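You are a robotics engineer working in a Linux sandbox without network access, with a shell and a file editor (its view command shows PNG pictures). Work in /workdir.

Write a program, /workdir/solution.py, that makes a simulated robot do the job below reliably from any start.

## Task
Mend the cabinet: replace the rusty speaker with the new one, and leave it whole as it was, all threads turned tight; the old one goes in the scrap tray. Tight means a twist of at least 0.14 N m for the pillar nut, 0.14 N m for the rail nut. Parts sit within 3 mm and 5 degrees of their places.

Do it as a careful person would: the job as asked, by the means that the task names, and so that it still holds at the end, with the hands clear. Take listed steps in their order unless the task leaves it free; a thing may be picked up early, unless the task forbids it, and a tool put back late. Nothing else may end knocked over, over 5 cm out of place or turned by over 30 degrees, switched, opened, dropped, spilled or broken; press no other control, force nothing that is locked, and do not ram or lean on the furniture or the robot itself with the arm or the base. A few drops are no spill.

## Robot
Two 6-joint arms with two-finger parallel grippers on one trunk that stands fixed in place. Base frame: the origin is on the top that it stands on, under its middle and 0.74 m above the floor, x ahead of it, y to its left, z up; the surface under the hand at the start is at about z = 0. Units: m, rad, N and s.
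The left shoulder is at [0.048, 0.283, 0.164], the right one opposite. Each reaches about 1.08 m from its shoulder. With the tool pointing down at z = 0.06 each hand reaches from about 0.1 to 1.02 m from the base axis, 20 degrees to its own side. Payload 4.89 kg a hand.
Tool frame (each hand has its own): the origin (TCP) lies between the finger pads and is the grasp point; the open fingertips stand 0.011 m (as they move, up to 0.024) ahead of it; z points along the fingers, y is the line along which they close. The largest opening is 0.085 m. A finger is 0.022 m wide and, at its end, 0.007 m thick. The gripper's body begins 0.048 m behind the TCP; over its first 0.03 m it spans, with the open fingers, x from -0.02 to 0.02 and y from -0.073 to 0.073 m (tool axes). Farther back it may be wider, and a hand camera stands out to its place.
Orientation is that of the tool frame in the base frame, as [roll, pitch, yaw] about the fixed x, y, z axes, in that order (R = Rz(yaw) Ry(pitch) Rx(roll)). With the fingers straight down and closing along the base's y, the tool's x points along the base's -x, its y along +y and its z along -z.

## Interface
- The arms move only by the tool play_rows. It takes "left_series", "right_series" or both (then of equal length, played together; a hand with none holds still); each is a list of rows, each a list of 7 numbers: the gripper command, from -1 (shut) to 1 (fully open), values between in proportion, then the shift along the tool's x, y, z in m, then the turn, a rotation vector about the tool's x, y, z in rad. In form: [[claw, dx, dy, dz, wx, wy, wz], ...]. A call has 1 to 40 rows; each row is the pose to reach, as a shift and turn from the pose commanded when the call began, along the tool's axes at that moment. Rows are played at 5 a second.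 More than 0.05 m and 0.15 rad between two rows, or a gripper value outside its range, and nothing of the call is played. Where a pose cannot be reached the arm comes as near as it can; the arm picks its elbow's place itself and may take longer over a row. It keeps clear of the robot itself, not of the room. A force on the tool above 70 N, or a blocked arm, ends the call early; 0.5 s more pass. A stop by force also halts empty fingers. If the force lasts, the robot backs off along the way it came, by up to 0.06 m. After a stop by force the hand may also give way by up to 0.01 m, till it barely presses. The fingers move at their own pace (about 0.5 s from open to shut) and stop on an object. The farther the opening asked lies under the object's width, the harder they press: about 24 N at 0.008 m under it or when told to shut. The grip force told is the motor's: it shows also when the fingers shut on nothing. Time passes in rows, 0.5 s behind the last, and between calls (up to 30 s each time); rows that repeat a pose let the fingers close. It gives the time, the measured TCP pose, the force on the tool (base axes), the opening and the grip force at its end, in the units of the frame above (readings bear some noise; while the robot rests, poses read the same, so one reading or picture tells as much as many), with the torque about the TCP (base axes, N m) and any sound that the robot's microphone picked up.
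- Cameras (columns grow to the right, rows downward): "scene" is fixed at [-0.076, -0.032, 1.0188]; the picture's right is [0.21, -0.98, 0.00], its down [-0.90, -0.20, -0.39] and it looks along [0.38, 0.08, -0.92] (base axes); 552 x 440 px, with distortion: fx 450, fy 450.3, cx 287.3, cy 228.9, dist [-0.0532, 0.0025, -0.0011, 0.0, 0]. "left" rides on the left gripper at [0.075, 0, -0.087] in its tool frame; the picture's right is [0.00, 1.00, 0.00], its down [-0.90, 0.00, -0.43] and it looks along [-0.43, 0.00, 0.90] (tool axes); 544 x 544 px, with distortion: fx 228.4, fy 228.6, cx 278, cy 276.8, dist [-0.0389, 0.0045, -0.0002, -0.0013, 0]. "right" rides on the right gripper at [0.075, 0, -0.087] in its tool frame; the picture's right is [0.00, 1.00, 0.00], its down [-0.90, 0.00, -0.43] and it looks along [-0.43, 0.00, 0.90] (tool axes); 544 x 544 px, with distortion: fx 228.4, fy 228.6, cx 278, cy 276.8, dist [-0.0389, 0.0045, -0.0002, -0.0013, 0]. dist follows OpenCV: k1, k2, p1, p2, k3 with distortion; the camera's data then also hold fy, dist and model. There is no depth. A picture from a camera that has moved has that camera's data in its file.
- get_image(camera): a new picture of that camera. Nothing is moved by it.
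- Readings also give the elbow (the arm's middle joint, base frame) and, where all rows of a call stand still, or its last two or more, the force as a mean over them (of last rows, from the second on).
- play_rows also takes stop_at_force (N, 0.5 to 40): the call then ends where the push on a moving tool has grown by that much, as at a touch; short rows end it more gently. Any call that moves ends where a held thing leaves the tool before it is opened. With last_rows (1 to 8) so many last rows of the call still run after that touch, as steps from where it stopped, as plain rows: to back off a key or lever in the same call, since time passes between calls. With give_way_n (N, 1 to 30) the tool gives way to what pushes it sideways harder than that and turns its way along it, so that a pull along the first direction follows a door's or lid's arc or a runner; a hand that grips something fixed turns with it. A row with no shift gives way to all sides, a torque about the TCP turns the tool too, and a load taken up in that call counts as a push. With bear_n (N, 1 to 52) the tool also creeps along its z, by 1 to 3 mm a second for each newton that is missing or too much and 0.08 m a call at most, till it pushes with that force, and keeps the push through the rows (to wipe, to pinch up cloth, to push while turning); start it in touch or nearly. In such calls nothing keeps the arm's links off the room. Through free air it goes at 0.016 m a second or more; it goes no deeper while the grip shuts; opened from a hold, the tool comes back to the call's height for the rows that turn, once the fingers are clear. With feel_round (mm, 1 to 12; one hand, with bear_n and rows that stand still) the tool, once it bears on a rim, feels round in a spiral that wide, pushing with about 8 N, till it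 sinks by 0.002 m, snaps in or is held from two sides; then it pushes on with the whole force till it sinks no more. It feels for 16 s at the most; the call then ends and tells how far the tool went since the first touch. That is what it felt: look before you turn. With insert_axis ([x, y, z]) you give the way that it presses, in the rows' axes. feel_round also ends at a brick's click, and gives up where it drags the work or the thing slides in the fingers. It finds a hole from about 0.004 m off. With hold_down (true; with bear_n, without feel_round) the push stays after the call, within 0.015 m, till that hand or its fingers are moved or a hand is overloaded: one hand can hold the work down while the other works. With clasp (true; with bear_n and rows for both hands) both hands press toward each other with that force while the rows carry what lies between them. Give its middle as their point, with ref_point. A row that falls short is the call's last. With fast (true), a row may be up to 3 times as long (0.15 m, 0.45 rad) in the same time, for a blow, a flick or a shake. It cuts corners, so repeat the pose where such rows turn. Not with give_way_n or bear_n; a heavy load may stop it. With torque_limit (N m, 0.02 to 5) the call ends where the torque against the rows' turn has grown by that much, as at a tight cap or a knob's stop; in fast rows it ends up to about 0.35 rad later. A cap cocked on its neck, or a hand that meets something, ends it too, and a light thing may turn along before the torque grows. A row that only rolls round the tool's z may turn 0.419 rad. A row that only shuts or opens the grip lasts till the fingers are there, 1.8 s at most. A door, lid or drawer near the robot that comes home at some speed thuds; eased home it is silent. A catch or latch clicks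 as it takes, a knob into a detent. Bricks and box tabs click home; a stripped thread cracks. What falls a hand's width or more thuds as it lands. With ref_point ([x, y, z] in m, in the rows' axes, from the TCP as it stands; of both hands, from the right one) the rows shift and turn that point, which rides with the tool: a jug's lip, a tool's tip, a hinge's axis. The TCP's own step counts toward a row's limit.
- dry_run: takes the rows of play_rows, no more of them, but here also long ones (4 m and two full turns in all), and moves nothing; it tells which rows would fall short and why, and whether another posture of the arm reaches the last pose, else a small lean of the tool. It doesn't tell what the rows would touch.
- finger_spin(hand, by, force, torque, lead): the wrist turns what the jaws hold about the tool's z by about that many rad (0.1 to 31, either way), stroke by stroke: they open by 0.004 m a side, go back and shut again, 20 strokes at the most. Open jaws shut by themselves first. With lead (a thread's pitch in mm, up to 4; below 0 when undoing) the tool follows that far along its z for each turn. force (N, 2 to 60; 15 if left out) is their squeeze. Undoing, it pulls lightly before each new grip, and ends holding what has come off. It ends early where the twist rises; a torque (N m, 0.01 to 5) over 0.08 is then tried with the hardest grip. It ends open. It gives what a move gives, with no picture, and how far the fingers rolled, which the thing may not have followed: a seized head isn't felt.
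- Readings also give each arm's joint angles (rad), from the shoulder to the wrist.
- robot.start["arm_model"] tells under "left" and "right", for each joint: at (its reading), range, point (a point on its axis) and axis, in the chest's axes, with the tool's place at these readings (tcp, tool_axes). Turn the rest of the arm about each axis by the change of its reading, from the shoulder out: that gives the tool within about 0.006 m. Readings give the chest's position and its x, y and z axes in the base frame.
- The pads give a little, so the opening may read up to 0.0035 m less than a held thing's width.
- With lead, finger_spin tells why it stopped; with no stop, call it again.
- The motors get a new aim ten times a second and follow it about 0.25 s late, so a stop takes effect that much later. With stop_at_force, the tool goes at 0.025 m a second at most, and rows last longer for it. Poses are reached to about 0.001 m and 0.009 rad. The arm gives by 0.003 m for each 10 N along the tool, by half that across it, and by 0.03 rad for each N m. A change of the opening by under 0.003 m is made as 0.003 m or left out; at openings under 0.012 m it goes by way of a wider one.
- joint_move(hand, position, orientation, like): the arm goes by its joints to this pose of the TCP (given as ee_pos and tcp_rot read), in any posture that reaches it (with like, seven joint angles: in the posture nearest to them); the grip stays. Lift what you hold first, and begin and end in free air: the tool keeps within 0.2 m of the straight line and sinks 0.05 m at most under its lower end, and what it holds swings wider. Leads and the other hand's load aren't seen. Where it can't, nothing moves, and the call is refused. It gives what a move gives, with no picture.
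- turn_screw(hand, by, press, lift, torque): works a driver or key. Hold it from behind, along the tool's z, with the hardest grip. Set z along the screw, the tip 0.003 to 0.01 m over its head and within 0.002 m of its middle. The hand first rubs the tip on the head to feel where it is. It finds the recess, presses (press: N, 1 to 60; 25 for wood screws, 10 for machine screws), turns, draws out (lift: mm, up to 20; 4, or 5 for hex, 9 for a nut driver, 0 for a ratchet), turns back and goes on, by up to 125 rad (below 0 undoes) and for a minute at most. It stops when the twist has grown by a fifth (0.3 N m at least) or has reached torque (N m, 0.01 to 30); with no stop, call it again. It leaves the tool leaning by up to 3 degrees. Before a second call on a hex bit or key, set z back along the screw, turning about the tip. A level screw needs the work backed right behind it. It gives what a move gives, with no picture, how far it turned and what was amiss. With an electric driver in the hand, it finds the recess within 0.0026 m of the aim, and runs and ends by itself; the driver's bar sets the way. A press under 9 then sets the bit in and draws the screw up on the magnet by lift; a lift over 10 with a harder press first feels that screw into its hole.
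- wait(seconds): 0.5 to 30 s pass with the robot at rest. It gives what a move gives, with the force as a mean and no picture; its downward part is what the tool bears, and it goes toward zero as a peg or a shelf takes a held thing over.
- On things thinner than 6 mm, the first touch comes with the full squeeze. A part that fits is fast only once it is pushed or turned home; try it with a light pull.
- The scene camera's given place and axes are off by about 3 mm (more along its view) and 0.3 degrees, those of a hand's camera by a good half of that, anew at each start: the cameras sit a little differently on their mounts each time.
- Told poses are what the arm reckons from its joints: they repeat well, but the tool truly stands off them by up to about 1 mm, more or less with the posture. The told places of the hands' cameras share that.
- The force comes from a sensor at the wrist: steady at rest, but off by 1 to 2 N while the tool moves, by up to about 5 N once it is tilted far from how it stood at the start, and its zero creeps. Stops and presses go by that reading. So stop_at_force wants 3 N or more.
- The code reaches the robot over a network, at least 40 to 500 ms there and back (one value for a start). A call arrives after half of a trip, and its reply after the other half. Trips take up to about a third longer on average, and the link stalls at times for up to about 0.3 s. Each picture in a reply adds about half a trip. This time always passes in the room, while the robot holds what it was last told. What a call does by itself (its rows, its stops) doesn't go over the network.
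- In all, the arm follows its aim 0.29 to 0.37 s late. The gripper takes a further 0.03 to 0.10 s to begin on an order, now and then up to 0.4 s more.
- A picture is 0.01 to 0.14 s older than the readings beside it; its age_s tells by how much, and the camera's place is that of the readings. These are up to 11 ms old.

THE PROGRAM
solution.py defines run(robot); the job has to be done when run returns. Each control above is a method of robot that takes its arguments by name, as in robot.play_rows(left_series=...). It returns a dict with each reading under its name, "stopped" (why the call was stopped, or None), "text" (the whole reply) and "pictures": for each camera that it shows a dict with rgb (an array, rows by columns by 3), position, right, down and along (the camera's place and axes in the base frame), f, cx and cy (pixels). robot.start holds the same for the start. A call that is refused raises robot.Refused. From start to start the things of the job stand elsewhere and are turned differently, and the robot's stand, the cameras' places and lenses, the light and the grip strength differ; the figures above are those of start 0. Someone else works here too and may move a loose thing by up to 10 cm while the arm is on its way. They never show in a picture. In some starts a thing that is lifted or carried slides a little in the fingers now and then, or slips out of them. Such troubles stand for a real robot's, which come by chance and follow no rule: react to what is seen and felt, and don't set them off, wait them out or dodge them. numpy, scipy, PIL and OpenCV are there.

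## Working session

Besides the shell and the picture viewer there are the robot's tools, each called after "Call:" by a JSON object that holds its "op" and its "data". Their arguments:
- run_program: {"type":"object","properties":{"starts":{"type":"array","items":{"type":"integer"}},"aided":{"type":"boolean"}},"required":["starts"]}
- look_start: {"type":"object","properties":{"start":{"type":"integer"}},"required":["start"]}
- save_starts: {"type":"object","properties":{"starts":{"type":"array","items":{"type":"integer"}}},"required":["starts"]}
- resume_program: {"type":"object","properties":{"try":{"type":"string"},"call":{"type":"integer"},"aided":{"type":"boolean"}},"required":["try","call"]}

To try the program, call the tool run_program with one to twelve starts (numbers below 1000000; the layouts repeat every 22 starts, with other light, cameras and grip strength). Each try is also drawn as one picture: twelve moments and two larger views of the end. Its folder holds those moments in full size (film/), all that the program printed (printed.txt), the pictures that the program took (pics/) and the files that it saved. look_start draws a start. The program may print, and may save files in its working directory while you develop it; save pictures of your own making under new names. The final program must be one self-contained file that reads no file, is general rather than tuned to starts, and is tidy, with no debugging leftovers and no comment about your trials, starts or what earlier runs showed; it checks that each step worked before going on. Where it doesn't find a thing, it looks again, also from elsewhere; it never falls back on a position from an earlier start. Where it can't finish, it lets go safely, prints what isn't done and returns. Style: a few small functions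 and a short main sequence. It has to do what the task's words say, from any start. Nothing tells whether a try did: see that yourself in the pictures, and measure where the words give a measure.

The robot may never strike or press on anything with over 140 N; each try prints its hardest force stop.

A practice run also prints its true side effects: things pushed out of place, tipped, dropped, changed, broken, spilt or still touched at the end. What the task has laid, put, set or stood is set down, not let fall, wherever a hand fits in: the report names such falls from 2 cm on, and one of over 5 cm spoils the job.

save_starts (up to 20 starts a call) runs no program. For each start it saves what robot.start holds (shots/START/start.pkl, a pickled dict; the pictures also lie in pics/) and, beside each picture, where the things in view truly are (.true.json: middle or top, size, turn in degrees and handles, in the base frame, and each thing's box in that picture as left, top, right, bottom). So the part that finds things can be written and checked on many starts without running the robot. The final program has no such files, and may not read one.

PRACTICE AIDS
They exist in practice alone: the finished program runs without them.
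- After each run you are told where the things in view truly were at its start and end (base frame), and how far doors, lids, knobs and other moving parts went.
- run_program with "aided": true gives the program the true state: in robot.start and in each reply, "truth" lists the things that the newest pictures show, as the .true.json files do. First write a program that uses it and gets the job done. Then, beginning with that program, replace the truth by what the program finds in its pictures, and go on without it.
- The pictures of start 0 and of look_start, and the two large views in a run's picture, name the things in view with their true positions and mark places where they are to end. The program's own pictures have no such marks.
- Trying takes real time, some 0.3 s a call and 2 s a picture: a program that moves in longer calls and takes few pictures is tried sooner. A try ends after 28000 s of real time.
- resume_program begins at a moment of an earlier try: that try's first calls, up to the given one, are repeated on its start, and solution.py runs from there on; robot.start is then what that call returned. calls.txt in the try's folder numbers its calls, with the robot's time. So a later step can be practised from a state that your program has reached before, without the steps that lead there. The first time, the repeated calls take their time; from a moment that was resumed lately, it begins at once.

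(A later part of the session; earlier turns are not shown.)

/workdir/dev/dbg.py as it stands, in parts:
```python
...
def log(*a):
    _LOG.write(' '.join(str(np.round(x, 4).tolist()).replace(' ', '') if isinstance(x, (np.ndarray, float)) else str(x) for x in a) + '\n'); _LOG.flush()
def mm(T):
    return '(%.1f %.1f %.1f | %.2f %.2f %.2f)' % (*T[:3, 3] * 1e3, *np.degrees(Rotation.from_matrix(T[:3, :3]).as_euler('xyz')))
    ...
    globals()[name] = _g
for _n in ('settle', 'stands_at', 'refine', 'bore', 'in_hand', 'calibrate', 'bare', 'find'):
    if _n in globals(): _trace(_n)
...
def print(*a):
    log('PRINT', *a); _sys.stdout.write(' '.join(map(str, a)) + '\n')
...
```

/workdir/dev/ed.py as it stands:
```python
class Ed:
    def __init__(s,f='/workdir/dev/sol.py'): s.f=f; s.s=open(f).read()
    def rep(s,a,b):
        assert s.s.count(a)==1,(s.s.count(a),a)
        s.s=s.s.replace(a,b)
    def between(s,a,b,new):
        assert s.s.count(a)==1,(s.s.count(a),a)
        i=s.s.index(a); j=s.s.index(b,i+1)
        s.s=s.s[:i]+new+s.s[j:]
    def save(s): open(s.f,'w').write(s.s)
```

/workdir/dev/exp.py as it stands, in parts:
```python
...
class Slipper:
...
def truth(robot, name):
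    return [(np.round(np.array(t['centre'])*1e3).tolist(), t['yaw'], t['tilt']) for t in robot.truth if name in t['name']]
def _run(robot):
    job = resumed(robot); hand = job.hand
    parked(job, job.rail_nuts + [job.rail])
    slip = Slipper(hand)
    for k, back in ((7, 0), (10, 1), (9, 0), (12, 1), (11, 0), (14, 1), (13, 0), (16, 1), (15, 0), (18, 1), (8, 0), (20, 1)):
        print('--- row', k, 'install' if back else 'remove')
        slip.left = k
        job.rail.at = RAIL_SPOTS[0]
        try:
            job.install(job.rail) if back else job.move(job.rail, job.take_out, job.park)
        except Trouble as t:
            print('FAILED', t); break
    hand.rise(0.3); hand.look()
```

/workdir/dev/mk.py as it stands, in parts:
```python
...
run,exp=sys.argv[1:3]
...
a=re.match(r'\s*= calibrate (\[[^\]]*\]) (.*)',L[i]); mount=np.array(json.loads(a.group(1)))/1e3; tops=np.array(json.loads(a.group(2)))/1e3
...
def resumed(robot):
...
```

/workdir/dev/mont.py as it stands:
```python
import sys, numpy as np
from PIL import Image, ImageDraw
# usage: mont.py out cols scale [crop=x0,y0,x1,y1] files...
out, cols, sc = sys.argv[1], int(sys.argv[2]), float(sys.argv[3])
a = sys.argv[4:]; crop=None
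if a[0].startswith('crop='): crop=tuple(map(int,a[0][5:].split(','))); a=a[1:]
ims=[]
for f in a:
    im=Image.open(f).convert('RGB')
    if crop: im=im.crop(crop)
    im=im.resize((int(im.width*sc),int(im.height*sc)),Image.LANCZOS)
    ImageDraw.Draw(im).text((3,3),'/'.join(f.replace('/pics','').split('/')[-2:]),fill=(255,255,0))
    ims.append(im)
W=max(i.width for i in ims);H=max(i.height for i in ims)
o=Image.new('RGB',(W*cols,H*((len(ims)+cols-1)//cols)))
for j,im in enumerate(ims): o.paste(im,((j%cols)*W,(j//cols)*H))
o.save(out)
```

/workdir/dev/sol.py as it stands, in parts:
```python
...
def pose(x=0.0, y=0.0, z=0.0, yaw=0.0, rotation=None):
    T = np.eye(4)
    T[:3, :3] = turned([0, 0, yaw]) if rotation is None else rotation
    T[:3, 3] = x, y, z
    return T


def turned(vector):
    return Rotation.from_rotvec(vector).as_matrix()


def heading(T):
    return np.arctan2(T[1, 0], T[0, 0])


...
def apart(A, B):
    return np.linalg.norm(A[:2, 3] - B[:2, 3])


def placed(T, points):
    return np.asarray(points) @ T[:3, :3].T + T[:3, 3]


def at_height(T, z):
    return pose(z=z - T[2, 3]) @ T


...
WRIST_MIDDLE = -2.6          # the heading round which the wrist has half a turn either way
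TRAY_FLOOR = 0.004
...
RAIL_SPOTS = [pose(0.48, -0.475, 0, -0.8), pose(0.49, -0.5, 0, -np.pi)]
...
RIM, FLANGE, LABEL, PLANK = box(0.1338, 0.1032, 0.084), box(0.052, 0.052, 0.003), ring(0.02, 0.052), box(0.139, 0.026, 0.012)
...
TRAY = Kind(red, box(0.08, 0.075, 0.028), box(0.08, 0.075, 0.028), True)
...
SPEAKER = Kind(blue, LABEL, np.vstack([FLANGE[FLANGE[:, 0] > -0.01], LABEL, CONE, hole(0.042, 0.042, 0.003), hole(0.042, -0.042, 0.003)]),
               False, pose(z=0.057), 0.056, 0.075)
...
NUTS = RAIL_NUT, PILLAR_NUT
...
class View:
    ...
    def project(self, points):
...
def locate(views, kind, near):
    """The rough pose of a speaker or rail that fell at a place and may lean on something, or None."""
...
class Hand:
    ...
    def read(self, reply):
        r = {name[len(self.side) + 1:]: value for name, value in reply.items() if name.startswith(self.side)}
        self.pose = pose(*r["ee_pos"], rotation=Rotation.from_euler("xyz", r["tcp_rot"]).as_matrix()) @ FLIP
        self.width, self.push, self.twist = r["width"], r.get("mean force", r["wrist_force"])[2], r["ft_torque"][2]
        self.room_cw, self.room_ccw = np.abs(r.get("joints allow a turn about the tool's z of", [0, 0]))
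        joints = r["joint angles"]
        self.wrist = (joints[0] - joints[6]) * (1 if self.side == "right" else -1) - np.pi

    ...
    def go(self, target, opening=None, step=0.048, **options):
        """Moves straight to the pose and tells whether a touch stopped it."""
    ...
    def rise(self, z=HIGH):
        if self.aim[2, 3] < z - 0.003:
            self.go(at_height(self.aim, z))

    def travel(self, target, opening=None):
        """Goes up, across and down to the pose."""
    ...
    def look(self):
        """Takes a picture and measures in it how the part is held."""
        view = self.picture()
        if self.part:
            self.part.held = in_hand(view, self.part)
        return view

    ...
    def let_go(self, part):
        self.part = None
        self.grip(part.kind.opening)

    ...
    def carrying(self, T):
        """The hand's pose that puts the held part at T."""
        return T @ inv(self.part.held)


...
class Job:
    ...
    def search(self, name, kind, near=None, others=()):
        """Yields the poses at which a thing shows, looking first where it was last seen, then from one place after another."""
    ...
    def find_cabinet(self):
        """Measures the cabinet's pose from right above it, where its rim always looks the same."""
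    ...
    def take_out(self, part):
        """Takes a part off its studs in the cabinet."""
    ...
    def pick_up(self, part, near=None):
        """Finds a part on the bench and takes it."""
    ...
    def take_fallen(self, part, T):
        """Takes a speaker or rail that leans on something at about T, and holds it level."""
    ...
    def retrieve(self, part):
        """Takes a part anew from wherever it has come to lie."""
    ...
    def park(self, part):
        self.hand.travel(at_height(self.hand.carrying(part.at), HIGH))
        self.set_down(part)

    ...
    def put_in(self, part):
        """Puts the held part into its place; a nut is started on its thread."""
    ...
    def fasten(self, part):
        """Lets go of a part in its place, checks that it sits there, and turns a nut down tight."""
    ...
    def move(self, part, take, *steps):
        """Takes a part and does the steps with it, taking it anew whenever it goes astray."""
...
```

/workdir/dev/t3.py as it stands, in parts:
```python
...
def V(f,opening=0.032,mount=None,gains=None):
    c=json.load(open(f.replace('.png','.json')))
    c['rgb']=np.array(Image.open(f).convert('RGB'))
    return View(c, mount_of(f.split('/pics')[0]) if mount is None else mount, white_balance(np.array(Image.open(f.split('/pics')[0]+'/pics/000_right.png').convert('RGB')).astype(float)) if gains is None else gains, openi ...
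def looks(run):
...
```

```bash
cd /workdir; L=runs/017_start71/log.txt; n=$(grep -n "^482 " $L | cut -d: -f1); sed -n "$((n+4)),$((n+62))p" $L | cut -c1-190; echo; grep -B12 -A3 "doesn't sit" $L | cut -c1-190;  grep -B6 "isn't in its" $L | cut -c1-190
```

```text
486 go.play t1097 [219.2,-73.8,259.7] q-2.60 F [-0.8,-0.6,-0.5] T [0.11,-0.11,0.01] w69.9 g0   
487 retrieve.look.picture LOOK 
    = DE (261.5 -125.8 82.9 | -11.22 0.35 -81.65) -0.8713 68
488 go.play t1106 [279.1,-144.3,200.1] q-1.42 F [-0.6,-0.2,-0.4] T [0.04,-0.09,0.01] w80.0 g0   
489 go.play t1107 [279.1,-144.2,154.8] q-1.42 F [-0.3,-0.8,-0.4] T [0.13,-0.05,0.0] w80.0 g0   
490 take_fallen.look.picture LOOK 
    = settle (261.5 -124.7 81.2 | -2.46 0.34 -82.57)
    = agree [0.79, 0.75, 0.73, 0.72, 0.67]
491 go.play t1111 [266.2,-145.2,103.8] q-1.44 F [-0.4,-0.9,0.1] T [0.15,-0.06,0.03] w80.0 g0 {'stop_at_force': 6}  
492 grip.play t1113 [266.1,-145.2,105.3] q-1.44 F [0.9,-0.6,2.4] T [0.03,-0.11,0.02] w52.5 g27   
493 go.play t1115 [265.5,-145.4,128.5] q-1.44 F [-0.2,-0.9,-2.1] T [0.11,-0.01,0.0] w52.5 g28 {'stop_at_force': 15}  
494 go.play t1117 [265.6,-144.5,199.6] q-1.44 F [-0.4,-1.1,-2.1] T [0.14,-0.05,0.01] w52.5 g27   
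495 go.play t1118 [265.1,-144.6,200.0] q-1.44 F [-0.2,-0.7,-1.9] T [0.1,-0.04,0.02] w52.5 g27   
496 put_in.play t1120 [265.4,-144.7,200.0] q-1.44 F [-0.2,-0.7,-2.0] T [0.08,-0.06,0.0] w52.5 g28   
497 go.play t1121 [195.5,-35.1,199.4] q-1.62 F [-0.3,-1.3,-1.0] T [0.2,-0.03,0.02] w52.5 g27   
498 find_cabinet.look.picture LOOK back rai [197,-13,184] y-92 t3
    = settle (196.6 -13.2 177.0 | 3.48 -1.51 -92.49)
    = agree [0.93, 0.92, 0.91, 0.9, 0.89]
    = in_hand (-21.9 0.4 -22.7 | 3.63 -1.47 0.34)
    = fit (195.3 -35.2 0.0 | -0.00 -0.00 -92.89) 0.66
499 go.play t1124 [196.3,-57.3,137.3] q-1.63 F [0.0,-0.7,-1.5] T [0.11,0.02,0.02] w52.5 g27   
500 line_up.look.picture LOOK 
    = settle (195.9 -34.9 114.7 | 1.83 -0.40 -92.75)
    = agree [0.83, 0.82, 0.81, 0.8, 0.79]
    = in_hand (-21.9 0.4 -23.1 | 5.40 -1.81 0.42)
501 go.play t1126 [196.8,-57.7,124.9] q-1.63 F [-0.1,-0.9,-1.7] T [0.12,-0.01,0.02] w52.5 g28 {'stop_at_force': 4}  
502 put_over_studs.look.picture LOOK back rai [197,-35,110] y-93 t2
    = settle (196.3 -34.7 103.1 | 1.51 -0.10 -92.86)
    = agree [0.87, 0.86, 0.85, 0.84, 0.83]
    = in_hand (-21.9 0.6 -22.6 | 6.69 -1.67 0.35)
503 go.play t1130 [196.9,-58.1,149.6] q-1.63 F [0.0,-1.1,-1.7] T [0.14,0.02,0.0] w52.5 g28 {'stop_at_force': 15}  
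504 go.play t1131 [196.7,-58.0,199.7] q-1.63 F [-0.5,-1.0,-1.7] T [0.12,-0.04,-0.01] w52.5 g27   
505 go.play t1132 [195.9,-35.7,199.8] q-1.62 F [-0.7,-0.7,-1.9] T [0.1,-0.09,0.02] w52.5 g28   
506 find_cabinet.look.picture LOOK 
    = settle (197.0 -13.3 176.9 | 3.61 -1.35 -92.46)
    = agree [0.94, 0.93, 0.92, 0.88, 0.86]
    = in_hand (-21.9 0.4 -22.7 | 3.79 -1.62 0.34)
    = fit (195.3 -35.1 0.0 | -0.00 -0.00 -92.91) 0.66
507 go.play t1135 [195.9,-57.7,138.4] q-1.63 F [-0.4,-0.5,-1.3] T [0.07,-0.04,0.02] w52.5 g28   
508 line_up.look.picture LOOK back rai [196,-35,123] y-93 t0
    = settle (195.5 -35.2 116.1 | -0.46 -0.12 -93.00)
    = agree [0.84, 0.82, 0.81, 0.8, 0.78]
    = in_hand (-21.9 0.4 -22.7 | 3.14 -1.50 0.31)
509 go.play t1137 [195.6,-56.8,137.6] q-1.63 F [-0.6,-0.8,-1.5] T [0.1,-0.08,0.02] w52.5 g28   
510 line_up.look.picture LOOK 
    = settle (195.5 -34.6 115.7 | 1.03 -0.11 -93.02)
    = agree [0.83, 0.82, 0.81, 0.8, 0.78]
    = in_hand (-21.9 0.5 -22.5 | 4.61 -1.49 0.28)
511 go.play t1139 [196.8,-57.1,136.9] q-1.63 F [0.0,-0.9,-1.8] T [0.12,0.01,0.01] w52.5 g27   
512 line_up.look.picture LOOK back rai [197,-34,122] y-93 t1
    = settle (196.5 -34.2 115.0 | 1.48 0.05 -92.95)
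    = agree [0.87, 0.86, 0.85, 0.82, 0.81]
    = in_hand (-21.9 0.5 -22.8 | 5.63 -1.70 0.34)
513 go.play t1141 [196.0,-57.3,138.1] q-1.62 F [-0.5,-1.1,-2.1] T [0.15,-0.06,-0.01] w52.5 g27   
514 line_up.look.picture LOOK back rai [196,-35,123] y-93 t3
    = settle (195.2 -34.4 116.6 | 0.81 0.22 -92.63)
    = agree [0.81, 0.8, 0.78, 0.77, 0.74]
    = in_hand (-22.0 0.6 -22.5 | 6.77 -1.64 0.33)
515 go.play t1144 [196.5,-57.4,123.9] q-1.62 F [-0.7,-0.9,-1.0] T [0.12,-0.11,-0.01] w52.5 g27 {'stop_at_force': 4}  

156 go.play t511 [194.8,-54.6,125.9] q-1.62 F [-0.1,-0.5,-1.6] T [0.06,-0.04,0.01] w52.1 g28 {'stop_at_force': 4}  
157 put_over_studs.look.picture LOOK back rai [196,-34,108] y-93 t0
    = settle (195.7 -34.4 102.2 | -0.28 -0.07 -92.76)
    = agree [0.81, 0.79, 0.77, 0.76, 0.75]
    = in_hand (-20.3 0.4 -23.4 | -0.38 0.67 -0.26)
158 go.play t515 [195.1,-54.5,107.3] q-1.61 F [-0.4,-0.6,-0.2] T [0.19,-0.05,0.09] w52.1 g28 {'stop_at_force': 4} STOP8: the force on the tool changed by as much  
159 grip.play t517 [195.0,-54.6,107.4] q-1.61 F [-0.4,-0.6,-0.2] T [0.11,-0.05,0.01] w70.3 g0   
160 go.play t518 [194.9,-54.7,147.2] q-1.61 F [-0.1,-0.5,-0.7] T [0.07,-0.03,-0.02] w70.3 g0   
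161 fasten.look.picture LOOK back rai [196,-34,90] y-93 t0
    = settle (196.4 -33.8 83.7 | 4.82 -0.02 -92.68)
    = agree [0.83, 0.79, 0.78, 0.75, 0.23]
    = stands_at False
PRINT the rail doesn't sit in its place
162 grip.play t520 [194.9,-54.6,147.3] q-1.61 F [-0.2,-0.1,-0.7] T [0.02,0.0,-0.01] w70.3 g0   
163 go.play t521 [194.6,-54.7,199.6] q-1.61 F [0.1,-0.7,-1.4] T [0.11,-0.01,0.0] w70.3 g0   
164 go.play t523 [194.7,-54.5,259.9] q-1.00 F [-0.6,-0.5,-1.2] T [0.08,-0.1,-0.02] w70.3 g0   
199 go.play t581 [195.2,-54.7,199.8] q-1.62 F [-0.1,-0.1,-0.1] T [0.01,-0.02,0.01] w70.3 g0   
200 go.play t582 [194.5,-54.7,142.1] q-1.62 F [0.0,-0.3,-0.1] T [0.06,0.0,0.01] w70.3 g0   
201 take_out.look.picture LOOK 
    = settle (195.1 -35.1 83.4 | -4.42 -0.09 -92.87)
    = agree [0.84, 0.82, 0.81, 0.8, 0.74]
    = stands_at False
PRINT the rail isn't in its place
--
589 go.play t1263 [195.5,-54.7,200.1] q-1.63 F [-0.8,-0.2,-1.2] T [0.03,-0.11,0.03] w70.3 g0   
590 go.play t1264 [195.2,-55.0,142.4] q-1.62 F [-0.1,-0.6,-0.5] T [0.09,-0.02,0.03] w70.3 g0   
591 take_out.look.picture LOOK 
    = settle (195.1 -34.4 83.4 | -4.56 -0.12 -92.80)
    = agree [0.8, 0.79, 0.78, 0.77, 0.76]
    = stands_at False
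PRINT the rail isn't in its place
```

```bash
cd /workdir/dev; cat > c3.py <<'E'
from t3 import *
out=[]
for run in ('../runs/016_start71','../runs/016_start46','../runs/014_start63'):
    f,l,nx,w=[x for x in looks(run) if 'free_spot' in x[1]][2]; v=V(f,w)
    im=np.array(Image.open(f).convert('RGB'))
    for k in range(8):
        p=v.project(np.array([0.3+0.007*k,-0.26-0.045*k,0])); cv2.circle(im,tuple(p.round().astype(int)),7,(255,0,0),1)
    for p in v.project(placed(RAIL_SPOTS[0],PLANK[:,:3])): cv2.circle(im,tuple(p.round().astype(int)),1,(255,255,0),-1)
    out.append(im)
Image.fromarray(np.hstack(out)).save('/tmp/m.png')
E
python3 c3.py
```

```text
(no output)
```

View /tmp/m.png

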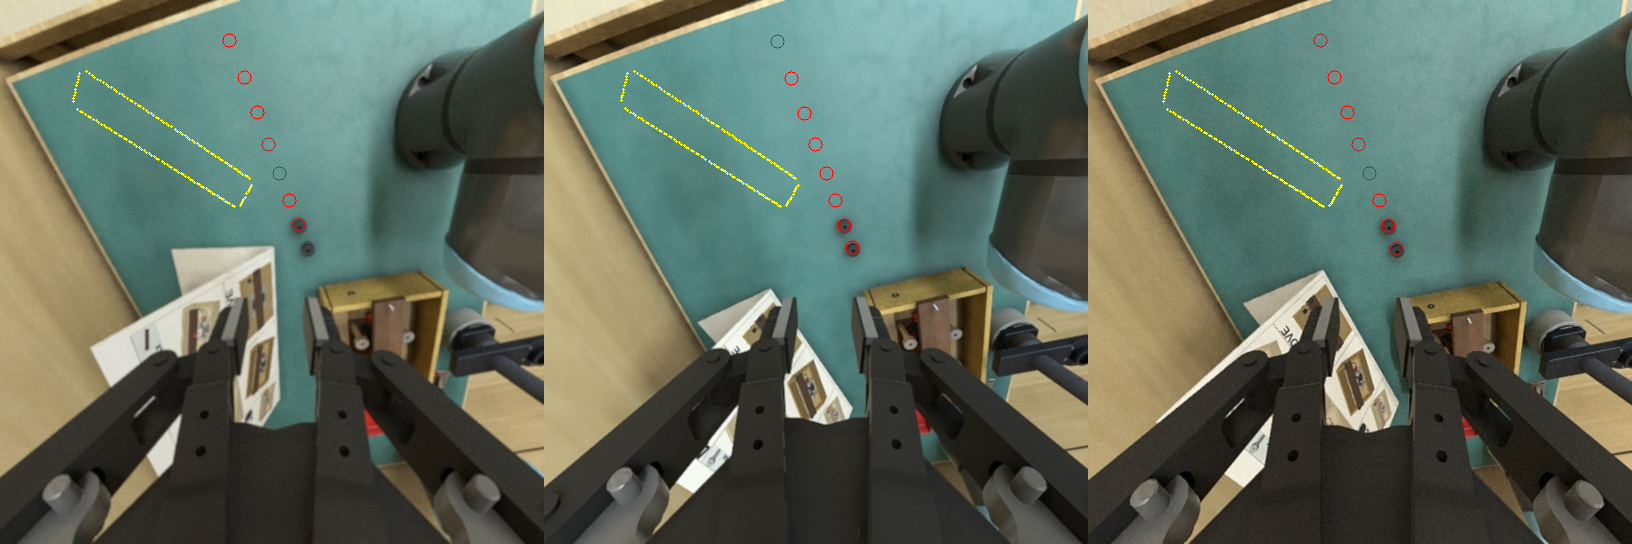

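```bash
cd /workdir/dev; cat > e1.py <<'E'
from ed import Ed
e=Ed()
e.rep('''    nudges = [pose(x) for x in (0, 0.005, -0.005)] + [pose(rotation=turned(a * axis)) for a in (0.1, -0.1) for axis in np.eye(3)]
''','''    nudges = [pose()] + [T for a in (-1, 1) for T in (pose(0.005 * a), pose(yaw=0.1 * a), pose(rotation=turned([0, 0.1 * a, 0])))]
''')
e.rep('for k in range(6)] + [pose(0.42, -0.57, 0, -2.4), pose(0.6, -0.43, 0, -2.4)]','for k in range(6, -1, -1)] + [pose(0.42, -0.57, 0, -2.4), pose(0.6, -0.43, 0, -2.4)]')
e.rep('''        if kind is SPEAKER:
            self.park(part)''','''        if part is not self.old:
            self.park(part)''')
e.rep('0.26, yaw))','0.29, yaw))')
e.rep('for out in (-0.003, -0.009, 0.003, 0.009)','for out in (-0.002, -0.008, 0.002, 0.008)')
e.save()
E
python3 e1.py; python3 - <<'E'
s=open('/workdir/dev/exp.py').read()
i=s.index('def _run')
open('/workdir/dev/slip.py','w').write(s[:i])
open('/workdir/dev/exp.py','w').write(s[:i]+'''def _run(robot):
    job = resumed(robot); hand = job.hand
    slip = Slipper(hand)
    old = job.old
    tray = at_height(next(job.search("scrap tray", TRAY)), TRAY_FLOOR)
    for k in (7, 9, 8, 10, 11, 12, 13):
        print('--- row', k)
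        slip.left = k
        old.at = tray
        try:
            job.move(old, job.take_out, job.scrap)
            print('SCRAPPED', truth(robot, 'rusty'))
            job.pick_up(old); job.put_in(old); job.fasten(old)
        except Trouble as t:
            print('FAILED', t); break
    hand.rise(0.3); hand.look()
''')
E
cd ..; python3 dev/mk.py runs/016_start71 dev/exp.py; sed -n 205,216p <(grep -v '^    =' runs/016_start71/log.txt) | cut -c1-100
```

```text
205 rise.go.play t630 [335.8,-485.5,120.1] q-1.80 F [-0.5,-0.8,-0.9] T [0.12,-0.09,0.0] w32.3 g0   
206 set_down.look.picture LOOK pillar n [336,-486,31] y-37 t0
207 rise.go.play t632 [336.3,-485.6,199.3] q-1.80 F [-0.2,-1.2,-0.7] T [0.17,-0.03,0.01] w32.3 g0   
208 travel.go.play t635 [280.2,-30.2,319.6] q-3.14 F [0.1,-0.6,-0.6] T [0.11,-0.02,0.0] w32.3 g0   
209 search.look.picture LOOK 
210 travel.go.play t641 [196.7,-35.0,200.2] q-1.63 F [0.1,-0.3,-0.2] T [0.04,0.01,0.01] w32.3 g0   
211 find_cabinet.look.picture LOOK 
212 find_cabinet.look.picture LOOK 
213 travel.go.play t644 [195.3,-35.1,199.2] q-1.63 F [0.5,-0.2,0.1] T [0.05,0.06,0.01] w75.2 g0   
214 travel.go.play t646 [195.8,-34.6,108.0] q-1.63 F [0.4,-0.7,-0.1] T [0.11,0.05,0.02] w75.2 g0   
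215 take_out.look.picture LOOK 
216 take_out.go.play t649 [196.0,-34.7,72.9] q-1.62 F [-0.3,-0.4,-0.5] T [0.05,-0.05,0.01] w75.2 g0 
```

Call:
{"op": "resume_program", "data": {"try": "016_start71", "call": 207, "aided": true}}

```text
start 71: the program ran to its end; ended at 1042 s after 227 calls; force stops 0; side effects: cab speaker old was dropped, not set down; picture: runs/018_start71/film.png
truly, at the start (base frame, m): practice cabinet middle [0.209, -0.035, 0.054], turned -93.0 degrees; new speaker middle [0.058, 0.183, 0.026], turned -101.0 degrees; back rail middle [0.196, -0.034, 0.09], turned -93.0 degrees; pillar nut middle [0.156, 0.01, 0.05], turned -93.0 degrees; pillar nut middle [0.24, 0.006, 0.05], turned -93.0 degrees; pillar nut middle [0.152, -0.074, 0.05], turned -93.0 degrees; pillar nut middle [0.236, -0.078, 0.05], turned -93.0 degrees; rail nut middle [0.203, 0.095, 0.104], turned -93.0 degrees; rail nut middle [0.19, -0.163, 0.104], turned -93.0 degrees; rusty speaker middle [0.196, -0.034, 0.042], turned -93.0 degrees; scrap tray top [0.243, 0.25, 0.004], turned -90.0 degrees; leaflet middle [0.497, -0.09, 0.133], turned -101.0 degrees
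truly, at the end (base frame, m): practice cabinet middle [0.209, -0.036, 0.054], turned -93.0 degrees; new speaker middle [0.058, 0.183, 0.026], turned -101.0 degrees; back rail middle [0.481, -0.475, 0.006], turned -46.0 degrees; pillar nut middle [0.328, -0.441, 0.031], turned -37.0 degrees; pillar nut middle [0.336, -0.486, 0.031], turned -37.0 degrees; pillar nut middle [0.322, -0.395, 0.031], turned -38.0 degrees; pillar nut middle [0.315, -0.35, 0.031], turned -35.0 degrees; rail nut middle [0.308, -0.305, 0.009], turned -37.0 degrees; rail nut middle [0.301, -0.26, 0.009], turned -39.0 degrees; rusty speaker middle [0.195, -0.019, 0.052], turned 114.0 degrees; scrap tray top [0.243, 0.25, 0.004], turned -90.0 degrees; leaflet middle [0.497, -0.09, 0.133], turned -101.0 degrees
--- row 7
TEST drop
SCRAPPED [([242.0, 250.0, 30.0], -90.0, 0)]
--- row 9
TEST drop
SCRAPPED [([242.0, 249.0, 30.0], 90.0, 0)]
--- row 8
TEST drop
SCRAPPED [([243.0, 249.0, 30.0], -90.0, 0)]
--- row 10
TEST drop
FAILED the rusty speaker isn't found
```

```bash
cd /workdir; L=runs/018_start71/log.txt; grep -E "PRINT|= DE|take_fallen|retrieve.look|hold.grip" $L | grep -v "travel\|LOOK $" | cut -c1-170; cd dev; python3 - <<'E'
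from t3 import *
import os
fs=sorted(glob.glob('../runs/018_start71/pics/*_right.png')); print([f[-13:-10] for f in fs])
E
grep LOOK ../$L | awk '{print $1,$2}' | tr '\n' ';'
```

```text
PRINT --- row 7
PRINT TEST drop
15 retrieve.look.picture LOOK rusty sp [197,-36,42] y-93 t0
    = DE (195.0 -36.2 18.3 | 0.07 0.08 -93.22) -0.8846 48
PRINT SCRAPPED [([242.0, 250.0, 30.0], -90.0, 0)]
PRINT --- row 9
PRINT TEST drop
    = DE (194.0 -35.1 19.7 | 2.59 -2.53 -92.90) -0.8499 46
PRINT SCRAPPED [([242.0, 249.0, 30.0], 90.0, 0)]
PRINT --- row 8
PRINT TEST drop
140 retrieve.look.picture LOOK rusty sp [197,-35,42] y-93 t0
    = DE (195.1 -35.7 18.5 | 1.93 -2.19 -94.18) -0.8879 44
PRINT SCRAPPED [([243.0, 249.0, 30.0], -90.0, 0)]
PRINT --- row 10
PRINT TEST drop
199 retrieve.look.picture LOOK rusty sp [195,-19,52] y114 t117
    = DE (203.7 12.8 20.0 | 6.65 -21.42 -125.63) -0.1879 137
PRINT FAILED the rusty speaker isn't found
['254', '256', '259', '268', '271', '273', '276', '284', '285', '291', '294', '297', '307', '309', '311', '313', '315', '317', '321', '324', '327', '337', '340', '342', '345', '353', '354', '360', '363', '366', '375', '377', '379', '384', '387', '390', '398', '401', '403', '406', '415', '416', '421', '424', '427', '435', '437', '439', '444', '447', '450', '459', '462', '464', '466', '469', '471', '473', '475', '477', '479', '481', '483', '485', '487', '488']
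2 search.look.picture;4 find_cabinet.look.picture;7 take_out.look.picture;15 retrieve.look.picture;18 retrieve.look.picture;20 retrieve.look.picture;23 take_fallen.look.picture;31 scrap.look.picture;32 set_down.look.picture;37 set_down.look.picture;40 search.look.picture;43 pick_up.look.picture;52 find_cabinet.look.picture;54 line_up.look.picture;56 line_up.look.picture;58 line_up.look.picture;60 line_up.look.picture;62 put_over_studs.look.picture;66 fasten.look.picture;69 find_cabinet.look.picture;72 take_out.look.picture;81 retrieve.look.picture;84 retrieve.look.picture;86 retrieve.look.picture;89 take_fallen.look.picture;97 scrap.look.picture;98 set_down.look.picture;103 set_down.look.picture;106 search.look.picture;109 pick_up.look.picture;118 find_cabinet.look.picture;120 line_up.look.picture;122 put_over_studs.look.picture;126 fasten.look.picture;129 find_cabinet.look.picture;132 take_out.look.picture;140 retrieve.look.picture;143 retrieve.look.picture;145 retrieve.look.picture;148 take_fallen.look.picture;156 scrap.look.picture;157 set_down.look.picture;162 set_down.look.picture;165 search.look.picture;168 pick_up.look.picture;176 find_cabinet.look.picture;178 line_up.look.picture;180 put_over_studs.look.picture;184 fasten.look.picture;187 find_cabinet.look.picture;190 take_out.look.picture;199 retrieve.look.picture;202 retrieve.look.picture;204 retrieve.look.picture;206 search.look.picture;208 search.look.picture;210 search.look.picture;212 search.look.picture;214 search.look.picture;216 search.look.picture;218 search.look.picture;220 search.look.picture;222 search.look.picture;224 search.look.picture;226 search.look.picture;227 look.picture;
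```

```bash
cd /workdir; P=runs/018_start71/pics; python3 dev/mont.py /tmp/m.png 3 1 $P/459_right.png $P/462_right.png $P/464_right.png; grep -B8 "^199 " runs/018_start71/log.txt | cut -c1-150
```

```text
192 grip.play t963 [195.6,-34.7,73.7] q-1.63 F [-1.1,-0.8,2.2] T [0.18,-0.44,-0.17] w56.1 g27   
193 go.play t965 [195.7,-34.7,98.2] q-1.62 F [-0.4,-0.3,-5.2] T [0.04,-0.07,0.0] w56.1 g28 {'stop_at_force': 15}  
194 go.play t966 [195.3,-35.1,199.6] q-1.62 F [-0.7,-0.8,-4.8] T [0.11,-0.1,-0.01] w56.1 g28   
195 go.play t968 [227.3,153.8,200.8] q-1.60 F [-0.9,-0.3,-0.4] T [0.05,-0.15,0.01] w68.5 g0   
196 go.play t970 [227.4,153.5,200.6] q-1.60 F [-0.9,-0.8,-0.4] T [0.11,-0.17,0.01] w0.0 g23   
PRINT TEST drop
197 grip.play t972 [227.4,153.5,200.6] q-1.60 F [-0.9,-0.8,-0.4] T [0.11,-0.13,0.01] w75.6 g0   
198 go.play t974 [228.0,153.3,290.5] q-1.01 F [-0.6,-0.4,-1.1] T [0.07,-0.08,-0.01] w75.6 g0   
199 retrieve.look.picture LOOK rusty sp [195,-19,52] y114 t117
```

View /tmp/m.png

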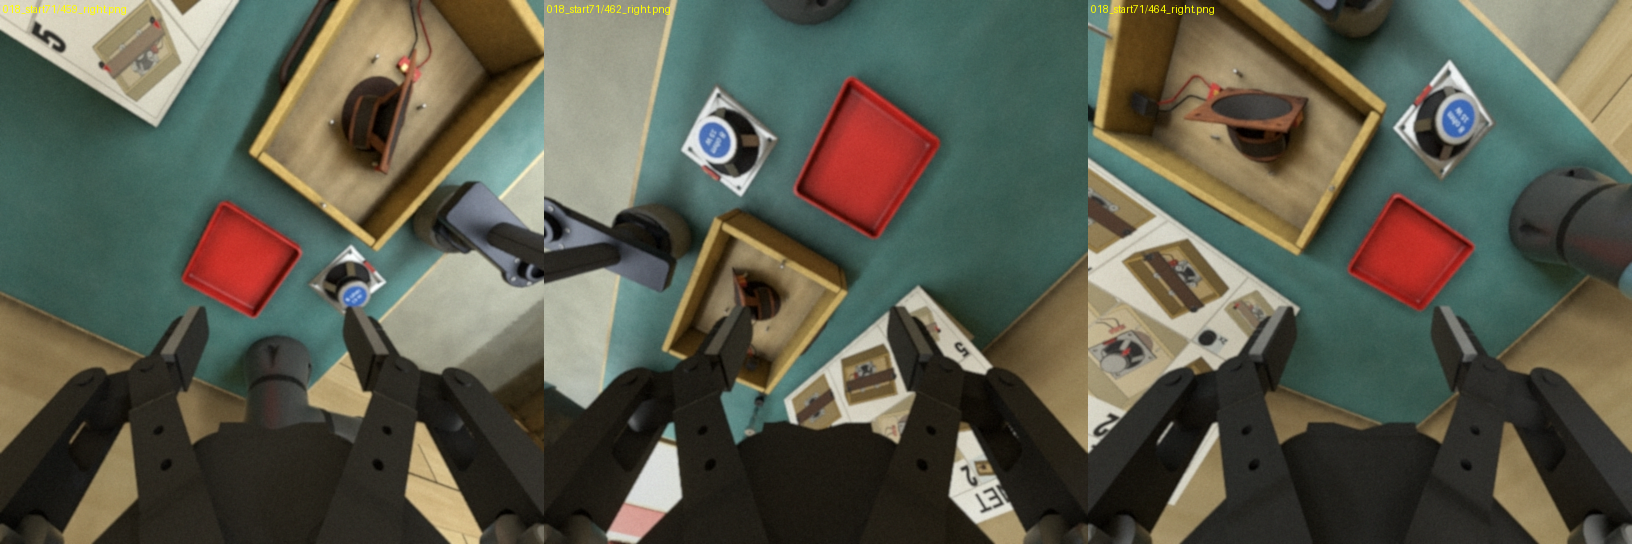

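```bash
cd /workdir; cat dev/slip.py > dev/exp.py; cat >> dev/exp.py <<'E'
def _run(robot):
    job = resumed(robot); hand = job.hand
    slip = Slipper(hand)
    old, new = job.old, job.new
    old.at = at_height(next(job.search("scrap tray", TRAY)), TRAY_FLOOR)
    def trial(k, *a):
        print('--- row', k, a[0].name)
        slip.left = k
        job.move(*a); slip.left = None
        print('DONE', truth(robot, a[0].name))
    try:
        trial(14, old, job.take_out, job.scrap)
        for k in (8, 15, 16, 17, 14, 18):
            trial(k, new, job.pick_up, job.put_in, job.fasten)
            job.move(new, job.take_out, job.park)
        for dx, dy, yaw in ((0.004, 0.002, 0), (0.01, -0.012, 0.2), (-0.02, 0.03, 0.5), (0.04, 0.0, -0.3)):
            print('--- off', dx, dy, yaw)
            job.pick_up(new); job.find_cabinet(); hand.go(hand.carrying(job.cabinet @ pose(dx, dy, 0.1, yaw))); hand.let_go(new)
            job.move(new, job.retrieve, job.put_in, job.fasten)
            print('DONE', truth(robot, 'new'))
            job.move(new, job.take_out, job.park)
    except Trouble as t:
        print('FAILED', t)
    hand.rise(0.3); hand.look()
E
python3 dev/mk.py runs/016_start71 dev/exp.py
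```

```text
(no output)
```

Call:
{"op": "resume_program", "data": {"try": "016_start71", "call": 207, "aided": true}}

```text
start 71: the program ran to its end; ended at 2085 s after 885 calls; force stops 0; side effects: cab speaker old was dropped, not set down; picture: runs/019_start71/film.png
truly, at the start (base frame, m): practice cabinet middle [0.209, -0.035, 0.054], turned -93.0 degrees; new speaker middle [0.058, 0.183, 0.026], turned -101.0 degrees; back rail middle [0.196, -0.034, 0.09], turned -93.0 degrees; pillar nut middle [0.156, 0.01, 0.05], turned -93.0 degrees; pillar nut middle [0.24, 0.006, 0.05], turned -93.0 degrees; pillar nut middle [0.152, -0.074, 0.05], turned -93.0 degrees; pillar nut middle [0.236, -0.078, 0.05], turned -93.0 degrees; rail nut middle [0.203, 0.095, 0.104], turned -93.0 degrees; rail nut middle [0.19, -0.163, 0.104], turned -93.0 degrees; rusty speaker middle [0.196, -0.034, 0.042], turned -93.0 degrees; scrap tray top [0.243, 0.25, 0.004], turned -90.0 degrees; leaflet middle [0.497, -0.09, 0.133], turned -101.0 degrees
truly, at the end (base frame, m): practice cabinet middle [0.209, -0.036, 0.054], turned -93.0 degrees; new speaker middle [0.059, 0.183, 0.026], turned -100.0 degrees; back rail middle [0.481, -0.475, 0.006], turned -46.0 degrees; pillar nut middle [0.328, -0.441, 0.031], turned -37.0 degrees; pillar nut middle [0.336, -0.486, 0.031], turned -37.0 degrees; pillar nut middle [0.322, -0.395, 0.031], turned -38.0 degrees; pillar nut middle [0.315, -0.35, 0.031], turned -35.0 degrees; rail nut middle [0.308, -0.305, 0.009], turned -37.0 degrees; rail nut middle [0.301, -0.26, 0.009], turned -39.0 degrees; rusty speaker middle [0.242, 0.249, 0.03], turned -90.0 degrees; scrap tray top [0.243, 0.25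, 0.004], turned -90.0 degrees; scrap tray middle [0.243, 0.25, 0.014], turned -90.0 degrees
--- row 14 rusty speaker
TEST drop
DONE [([242.0, 249.0, 30.0], -90.0, 0)]
--- row 8 new speaker
TEST drop
DONE [([196.0, -36.0, 42.0], -93.0, 0)]
--- row 15 new speaker
TEST drop
DONE [([196.0, -35.0, 42.0], -93.0, 0)]
--- row 16 new speaker
TEST drop
the new speaker doesn't stand where it was put
DONE [([196.0, -35.0, 42.0], -93.0, 0)]
--- row 17 new speaker
TEST drop
the new speaker doesn't stand where it was put
DONE [([196.0, -35.0, 42.0], -93.0, 0)]
--- row 14 new speaker
TEST drop
DONE [([196.0, -35.0, 42.0], -92.0, 0)]
--- row 18 new speaker
TEST drop
DONE [([197.0, -35.0, 42.0], -93.0, 0)]
--- off 0.004 0.002 0
the new speaker doesn't stand where it was put
DONE [([197.0, -35.0, 42.0], -93.0, 0)]
--- off 0.01 -0.012 0.2
DONE [([196.0, -35.0, 42.0], -92.0, 0)]
--- off -0.02 0.03 0.5
the new speaker doesn't stand where it was put
DONE [([196.0, -35.0, 42.0], -93.0, 0)]
--- off 0.04 0.0 -0.3
the new speaker doesn't stand where it was put
DONE [([196.0, -35.0, 42.0], -93.0, 0)]
```

```bash
cd /workdir; L=runs/019_start71/log.txt; grep -E -A1 "PRINT|= DE|take_fallen|retrieve.look" $L | grep -E "PRINT|= DE|settle|retrieve.look" | grep -v "LOOK $" | cut -c1-130; grep -B22 "doesn't stand" $L | head -50 | cut -c1-150
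```

```text
PRINT --- row 14 rusty speaker
PRINT TEST drop
18 retrieve.look.picture LOOK rusty sp [242,247,30] y-90 t0
    = DE (239.9 246.1 5.1 | -1.53 -6.23 -90.07) -0.9021 42
    = settle (240.7 246.1 3.6 | -0.11 -0.54 -89.95)
PRINT DONE [([242.0, 249.0, 30.0], -90.0, 0)]
PRINT --- row 8 new speaker
PRINT TEST drop
55 retrieve.look.picture LOOK new spea [62,185,26] y-101 t0
    = DE (63.1 190.9 1.4 | -0.03 7.97 -111.35) -0.9244 41
PRINT DONE [([196.0, -36.0, 42.0], -93.0, 0)]
PRINT --- row 15 new speaker
PRINT TEST drop
124 retrieve.look.picture LOOK new spea [196,-35,42] y-93 t0
    = DE (201.3 -29.4 17.0 | 5.63 7.55 -99.41) -0.9158 36
    = settle (196.7 -34.1 15.1 | 1.07 0.45 -95.32)
PRINT DONE [([196.0, -35.0, 42.0], -93.0, 0)]
PRINT --- row 16 new speaker
PRINT TEST drop
203 retrieve.look.picture LOOK new spea [197,-35,42] y-93 t0
    = DE (196.7 -36.5 15.8 | 1.72 -0.30 -149.29) -0.919 37
    = settle None
PRINT the new speaker doesn't stand where it was put
    = DE (59.0 189.2 1.3 | -0.46 7.96 -103.57) -0.9237 44
PRINT DONE [([196.0, -35.0, 42.0], -93.0, 0)]
PRINT --- row 17 new speaker
PRINT TEST drop
292 retrieve.look.picture LOOK new spea [197,-36,42] y-93 t0
    = DE (204.1 -36.4 16.2 | 6.10 -6.48 -42.41) -0.9215 39
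    = settle None
PRINT the new speaker doesn't stand where it was put
    = DE (57.5 191.9 0.0 | 2.65 8.24 -75.10) -0.9167 41
PRINT DONE [([196.0, -35.0, 42.0], -93.0, 0)]
PRINT --- row 14 new speaker
PRINT TEST drop
384 retrieve.look.picture LOOK new spea [192,0,51] y-85 t11
    = DE (184.6 -4.6 26.4 | -11.40 -5.50 -94.60) -0.9497 41
    = settle (185.9 -0.6 25.5 | -11.09 -0.39 -84.95)
PRINT DONE [([196.0, -35.0, 42.0], -92.0, 0)]
PRINT --- row 18 new speaker
PRINT TEST drop
    = DE (198.5 -32.0 16.7 | 2.14 4.76 -99.57) -0.9176 42
    = settle (196.3 -35.3 15.4 | -0.21 -0.42 -92.71)
PRINT DONE [([197.0, -35.0, 42.0], -93.0, 0)]
PRINT --- off 0.004 0.002 0
556 retrieve.look.picture LOOK new spea [199,-39,57] y-93 t0
    = DE (199.6 -40.2 33.0 | 2.04 1.28 -149.88) -0.9311 38
    = settle None
PRINT the new speaker doesn't stand where it was put
    = DE (58.5 186.7 -0.3 | -3.92 1.85 -157.84) -0.9294 41
PRINT DONE [([197.0, -35.0, 42.0], -93.0, 0)]
PRINT --- off 0.01 -0.012 0.2
649 retrieve.look.picture LOOK new spea [182,-36,51] y-79 t11
    = DE (182.2 -43.5 25.6 | 1.78 -12.89 -89.17) -0.9521 40
    = settle (182.5 -41.3 25.2 | -0.52 -11.32 -78.82)
PRINT DONE [([196.0, -35.0, 42.0], -92.0, 0)]
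PRINT --- off -0.02 0.03 0.5
726 retrieve.look.picture LOOK new spea [210,-20,51] y-53 t10
    = DE (221.7 -10.8 28.4 | 23.33 1.61 -55.61) -0.795 48
    = settle None
PRINT the new speaker doesn't stand where it was put
    = DE (59.1 179.9 0.3 | 0.88 5.70 -154.75) -0.9281 42
PRINT DONE [([196.0, -35.0, 42.0], -93.0, 0)]
PRINT --- off 0.04 0.0 -0.3
815 retrieve.look.picture LOOK new spea [195,-64,55] y-110 t12
    = DE (195.3 -68.9 30.4 | 10.37 -5.14 -148.25) -0.9498 38
    = settle None
PRINT the new speaker doesn't stand where it was put
    = DE (56.1 183.7 0.6 | -3.14 0.55 -120.86) -0.9233 40
PRINT DONE [([196.0, -35.0, 42.0], -93.0, 0)]
210 go.play t980 [196.7,-34.2,123.0] q-2.60 F [-0.8,-0.6,-0.4] T [0.09,-0.12,0.01] w85.3 g0   
211 take_fallen.look.picture LOOK 
    = settle None
    = agree [0.58, 0.55, 0.54, 0.47, 0.39]
212 go.play t984 [196.4,-35.3,72.5] q-2.60 F [-0.7,-0.3,-0.1] T [0.06,-0.1,0.01] w85.3 g0 {'stop_at_force': 6}  
213 grip.play t986 [196.3,-35.1,72.8] q-2.61 F [-0.7,-0.4,0.7] T [-0.29,-0.25,-0.1] w56.1 g28   
214 go.play t988 [196.6,-35.3,97.5] q-2.61 F [-0.6,-0.1,-4.9] T [0.02,-0.1,0.0] w56.1 g28 {'stop_at_force': 15}  
215 go.play t990 [196.8,-35.2,199.6] q-2.61 F [-1.0,-0.3,-4.8] T [0.07,-0.14,0.0] w56.1 g28   
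216 go.play t991 [196.8,-35.6,200.2] q-2.61 F [-0.9,-0.2,-4.5] T [0.05,-0.14,-0.01] w56.1 g28   
217 go.play t993 [58.2,183.1,198.7] q-1.76 F [0.1,-1.0,-4.6] T [0.16,0.0,0.02] w56.1 g28   
218 set_down.look.picture LOOK new spea [58,184,168] y-44 t1
    = settle None
    = agree [0.56, 0.54, 0.52, 0.5, 0.49]
    = in_hand (0.0 0.0 -57.0 | 0.00 0.00 0.00)
219 go.play t996 [58.7,182.3,70.0] q-1.76 F [-0.3,-0.5,-4.2] T [0.08,-0.06,0.01] w56.1 g28   
220 go.play t998 [58.7,182.0,57.8] q-1.76 F [-0.5,-0.1,-3.6] T [0.03,-0.17,0.02] w56.1 g28 {'stop_at_force': 4} STOP6: the force on the tool changed b
221 grip.play t1000 [58.6,182.0,57.8] q-1.76 F [-0.6,-0.6,-0.8] T [0.09,-0.09,0.01] w75.2 g0   
222 go.play t1001 [58.4,181.9,120.1] q-1.76 F [-0.1,-0.4,-0.5] T [0.07,-0.02,0.0] w75.2 g0   
223 set_down.look.picture LOOK new spea [59,183,26] y-44 t0
    = settle None
    = agree [0.57, 0.52, 0.5, 0.36, 0.33]
    = stands_at False
PRINT the new speaker doesn't stand where it was put
--
    = settle None
    = agree [0.48, 0.47, 0.45, 0.28, 0.25]
301 go.play t1133 [195.2,-36.3,72.7] q-0.72 F [-0.3,-0.3,-0.3] T [0.07,-0.04,0.04] w85.3 g0 {'stop_at_force': 6}  
302 grip.play t1135 [194.7,-36.4,73.0] q-0.73 F [-1.3,-1.1,1.3] T [-0.07,0.1,0.0] w56.1 g28   
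303 go.play t1137 [195.4,-36.9,97.6] q-0.73 F [-0.3,-0.6,-5.3] T [0.09,-0.05,0.02] w56.1 g27 {'stop_at_force': 15}  
304 go.play t1139 [195.8,-36.4,200.4] q-0.73 F [-0.4,-0.9,-5.0] T [0.14,-0.04,0.02] w56.1 g28   
305 go.play t1140 [195.4,-36.7,199.9] q-0.74 F [-0.3,-0.4,-4.6] T [0.07,-0.06,0.01] w56.1 g28   
306 go.play t1143 [56.8,182.4,199.7] q-1.75 F [-0.3,-0.8,-4.2] T [0.12,-0.05,0.01] w56.1 g28   
307 set_down.look.picture LOOK new spea [56,186,170] y-151 t9
    = settle None
    = agree [0.48, 0.47, 0.44, 0.43, 0.39]
    = in_hand (0.0 0.0 -57.0 | 0.00 0.00 0.00)
308 go.play t1146 [58.8,181.8,69.4] q-1.76 F [-0.3,-1.0,-3.8] T [0.15,-0.05,0.04] w56.1 g28   
309 go.play t1147 [58.9,182.0,63.3] q-1.76 F [0.0,-0.5,-4.2] T [0.07,0.01,0.02] w55.6 g28 {'stop_at_force': 4} STOP5: the force on the tool changed by
310 go.play t1149 [58.3,182.5,62.4] q-1.76 F [-0.3,-0.5,-4.6] T [0.09,-0.04,0.01] w55.6 g28 {'stop_at_force': 4} STOP3: the force on the tool changed 
311 go.play t1150 [58.5,182.4,60.7] q-1.76 F [-0.2,-1.1,-4.0] T [0.16,-0.07,0.03] w55.6 g27 {'stop_at_force': 4} STOP3: the force on the tool changed 
312 grip.play t1152 [58.4,182.3,60.8] q-1.76 F [-0.5,-1.3,-1.0] T [0.23,-0.06,0.02] w74.8 g0   
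313 go.play t1154 [58.2,182.0,120.5] q-1.76 F [0.1,-0.8,-0.6] T [0.12,0.03,0.01] w74.8 g0   
314 set_down.look.picture LOOK new spea [58,185,26] y-151 t0
    = settle None
    = agree [0.5, 0.48, 0.47, 0.45, 0.34]
    = stands_at False
PRINT the new speaker doesn't stand where it was put
--
    = settle None
    = agree [0.57, 0.56, 0.54, 0.38, 0.36]
```

```bash
cd /workdir/dev; cat > e1.py <<'E'
from ed import Ed
e=Ed()
e.rep("    log('    = DE', mm(T), best.fun, best.nit)\n","")
e.rep('''    middle, reach = np.r_[near[:2, 3], 0.065, 0, 0, heading(near)], np.array([0.14, 0.14, 0.065, 0.9, 0.7, 1.0])
''','''    middle = np.r_[near[:2, 3], 0.065, 0, 0, heading(near)]
    reach = np.array([0.15, 0.15, 0.065, 0.9, 0.7, 1.0 if kind.oblong else 0.01])
''')
e.between('    def retrieve(','    def set_down','''    def retrieve(self, part):
        """Takes a part anew from wherever it has come to lie."""
        hand, kind = self.hand, part.kind
        near = pose(*hand.pose[:2, 3], 0, heading(hand.pose))
        if kind not in NUTS:
            T = locate(hand.look_round(), kind, near)
            if T is not None:
                top = placed(T, kind.top)
                if top[2] > kind.top[2] + 0.006:
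                    return self.take_fallen(part, T)
                near = pose(*top[:2], 0, heading(T))
        elif apart(near, self.cabinet @ part.home) < 0.02:
            try:
                return self.take_out(part)
            except Astray as trouble:
                print(trouble)
                hand.let_go(part)
        self.pick_up(part, near)

''')
e.rep('''    def hold(self, part):''','''    def look_round(self):
        """Pictures from three sides of what lies under the hand."""
        views = []
        for yaw in WRIST_MIDDLE + np.array([1.6, 0, -1.6]):
            self.travel(pose(*self.aim[:2, 3], 0.29, yaw))
            views.append(self.look())
        return views

    def hold(self, part):''')
e.rep('''        """Takes a speaker or rail that leans on something at about T, and holds it level."""''',
'''        """Takes a speaker or rail that rests on something at about T. One that has to be fitted gets a new, exact grasp."""''')
e.rep('''        for _ in range(5):
            try:
                for step''','''        for _ in range(6):
            try:
                for step''')
e.save()
E
python3 e1.py; sed -i "s/'bare', 'find')/'bare', 'find', 'locate')/" dbg.py; cd ..; cat dev/sol.py dev/dbg.py > solution.py; python3 -c "import ast;ast.parse(open('solution.py').read())"
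```

```text
(no output)
```

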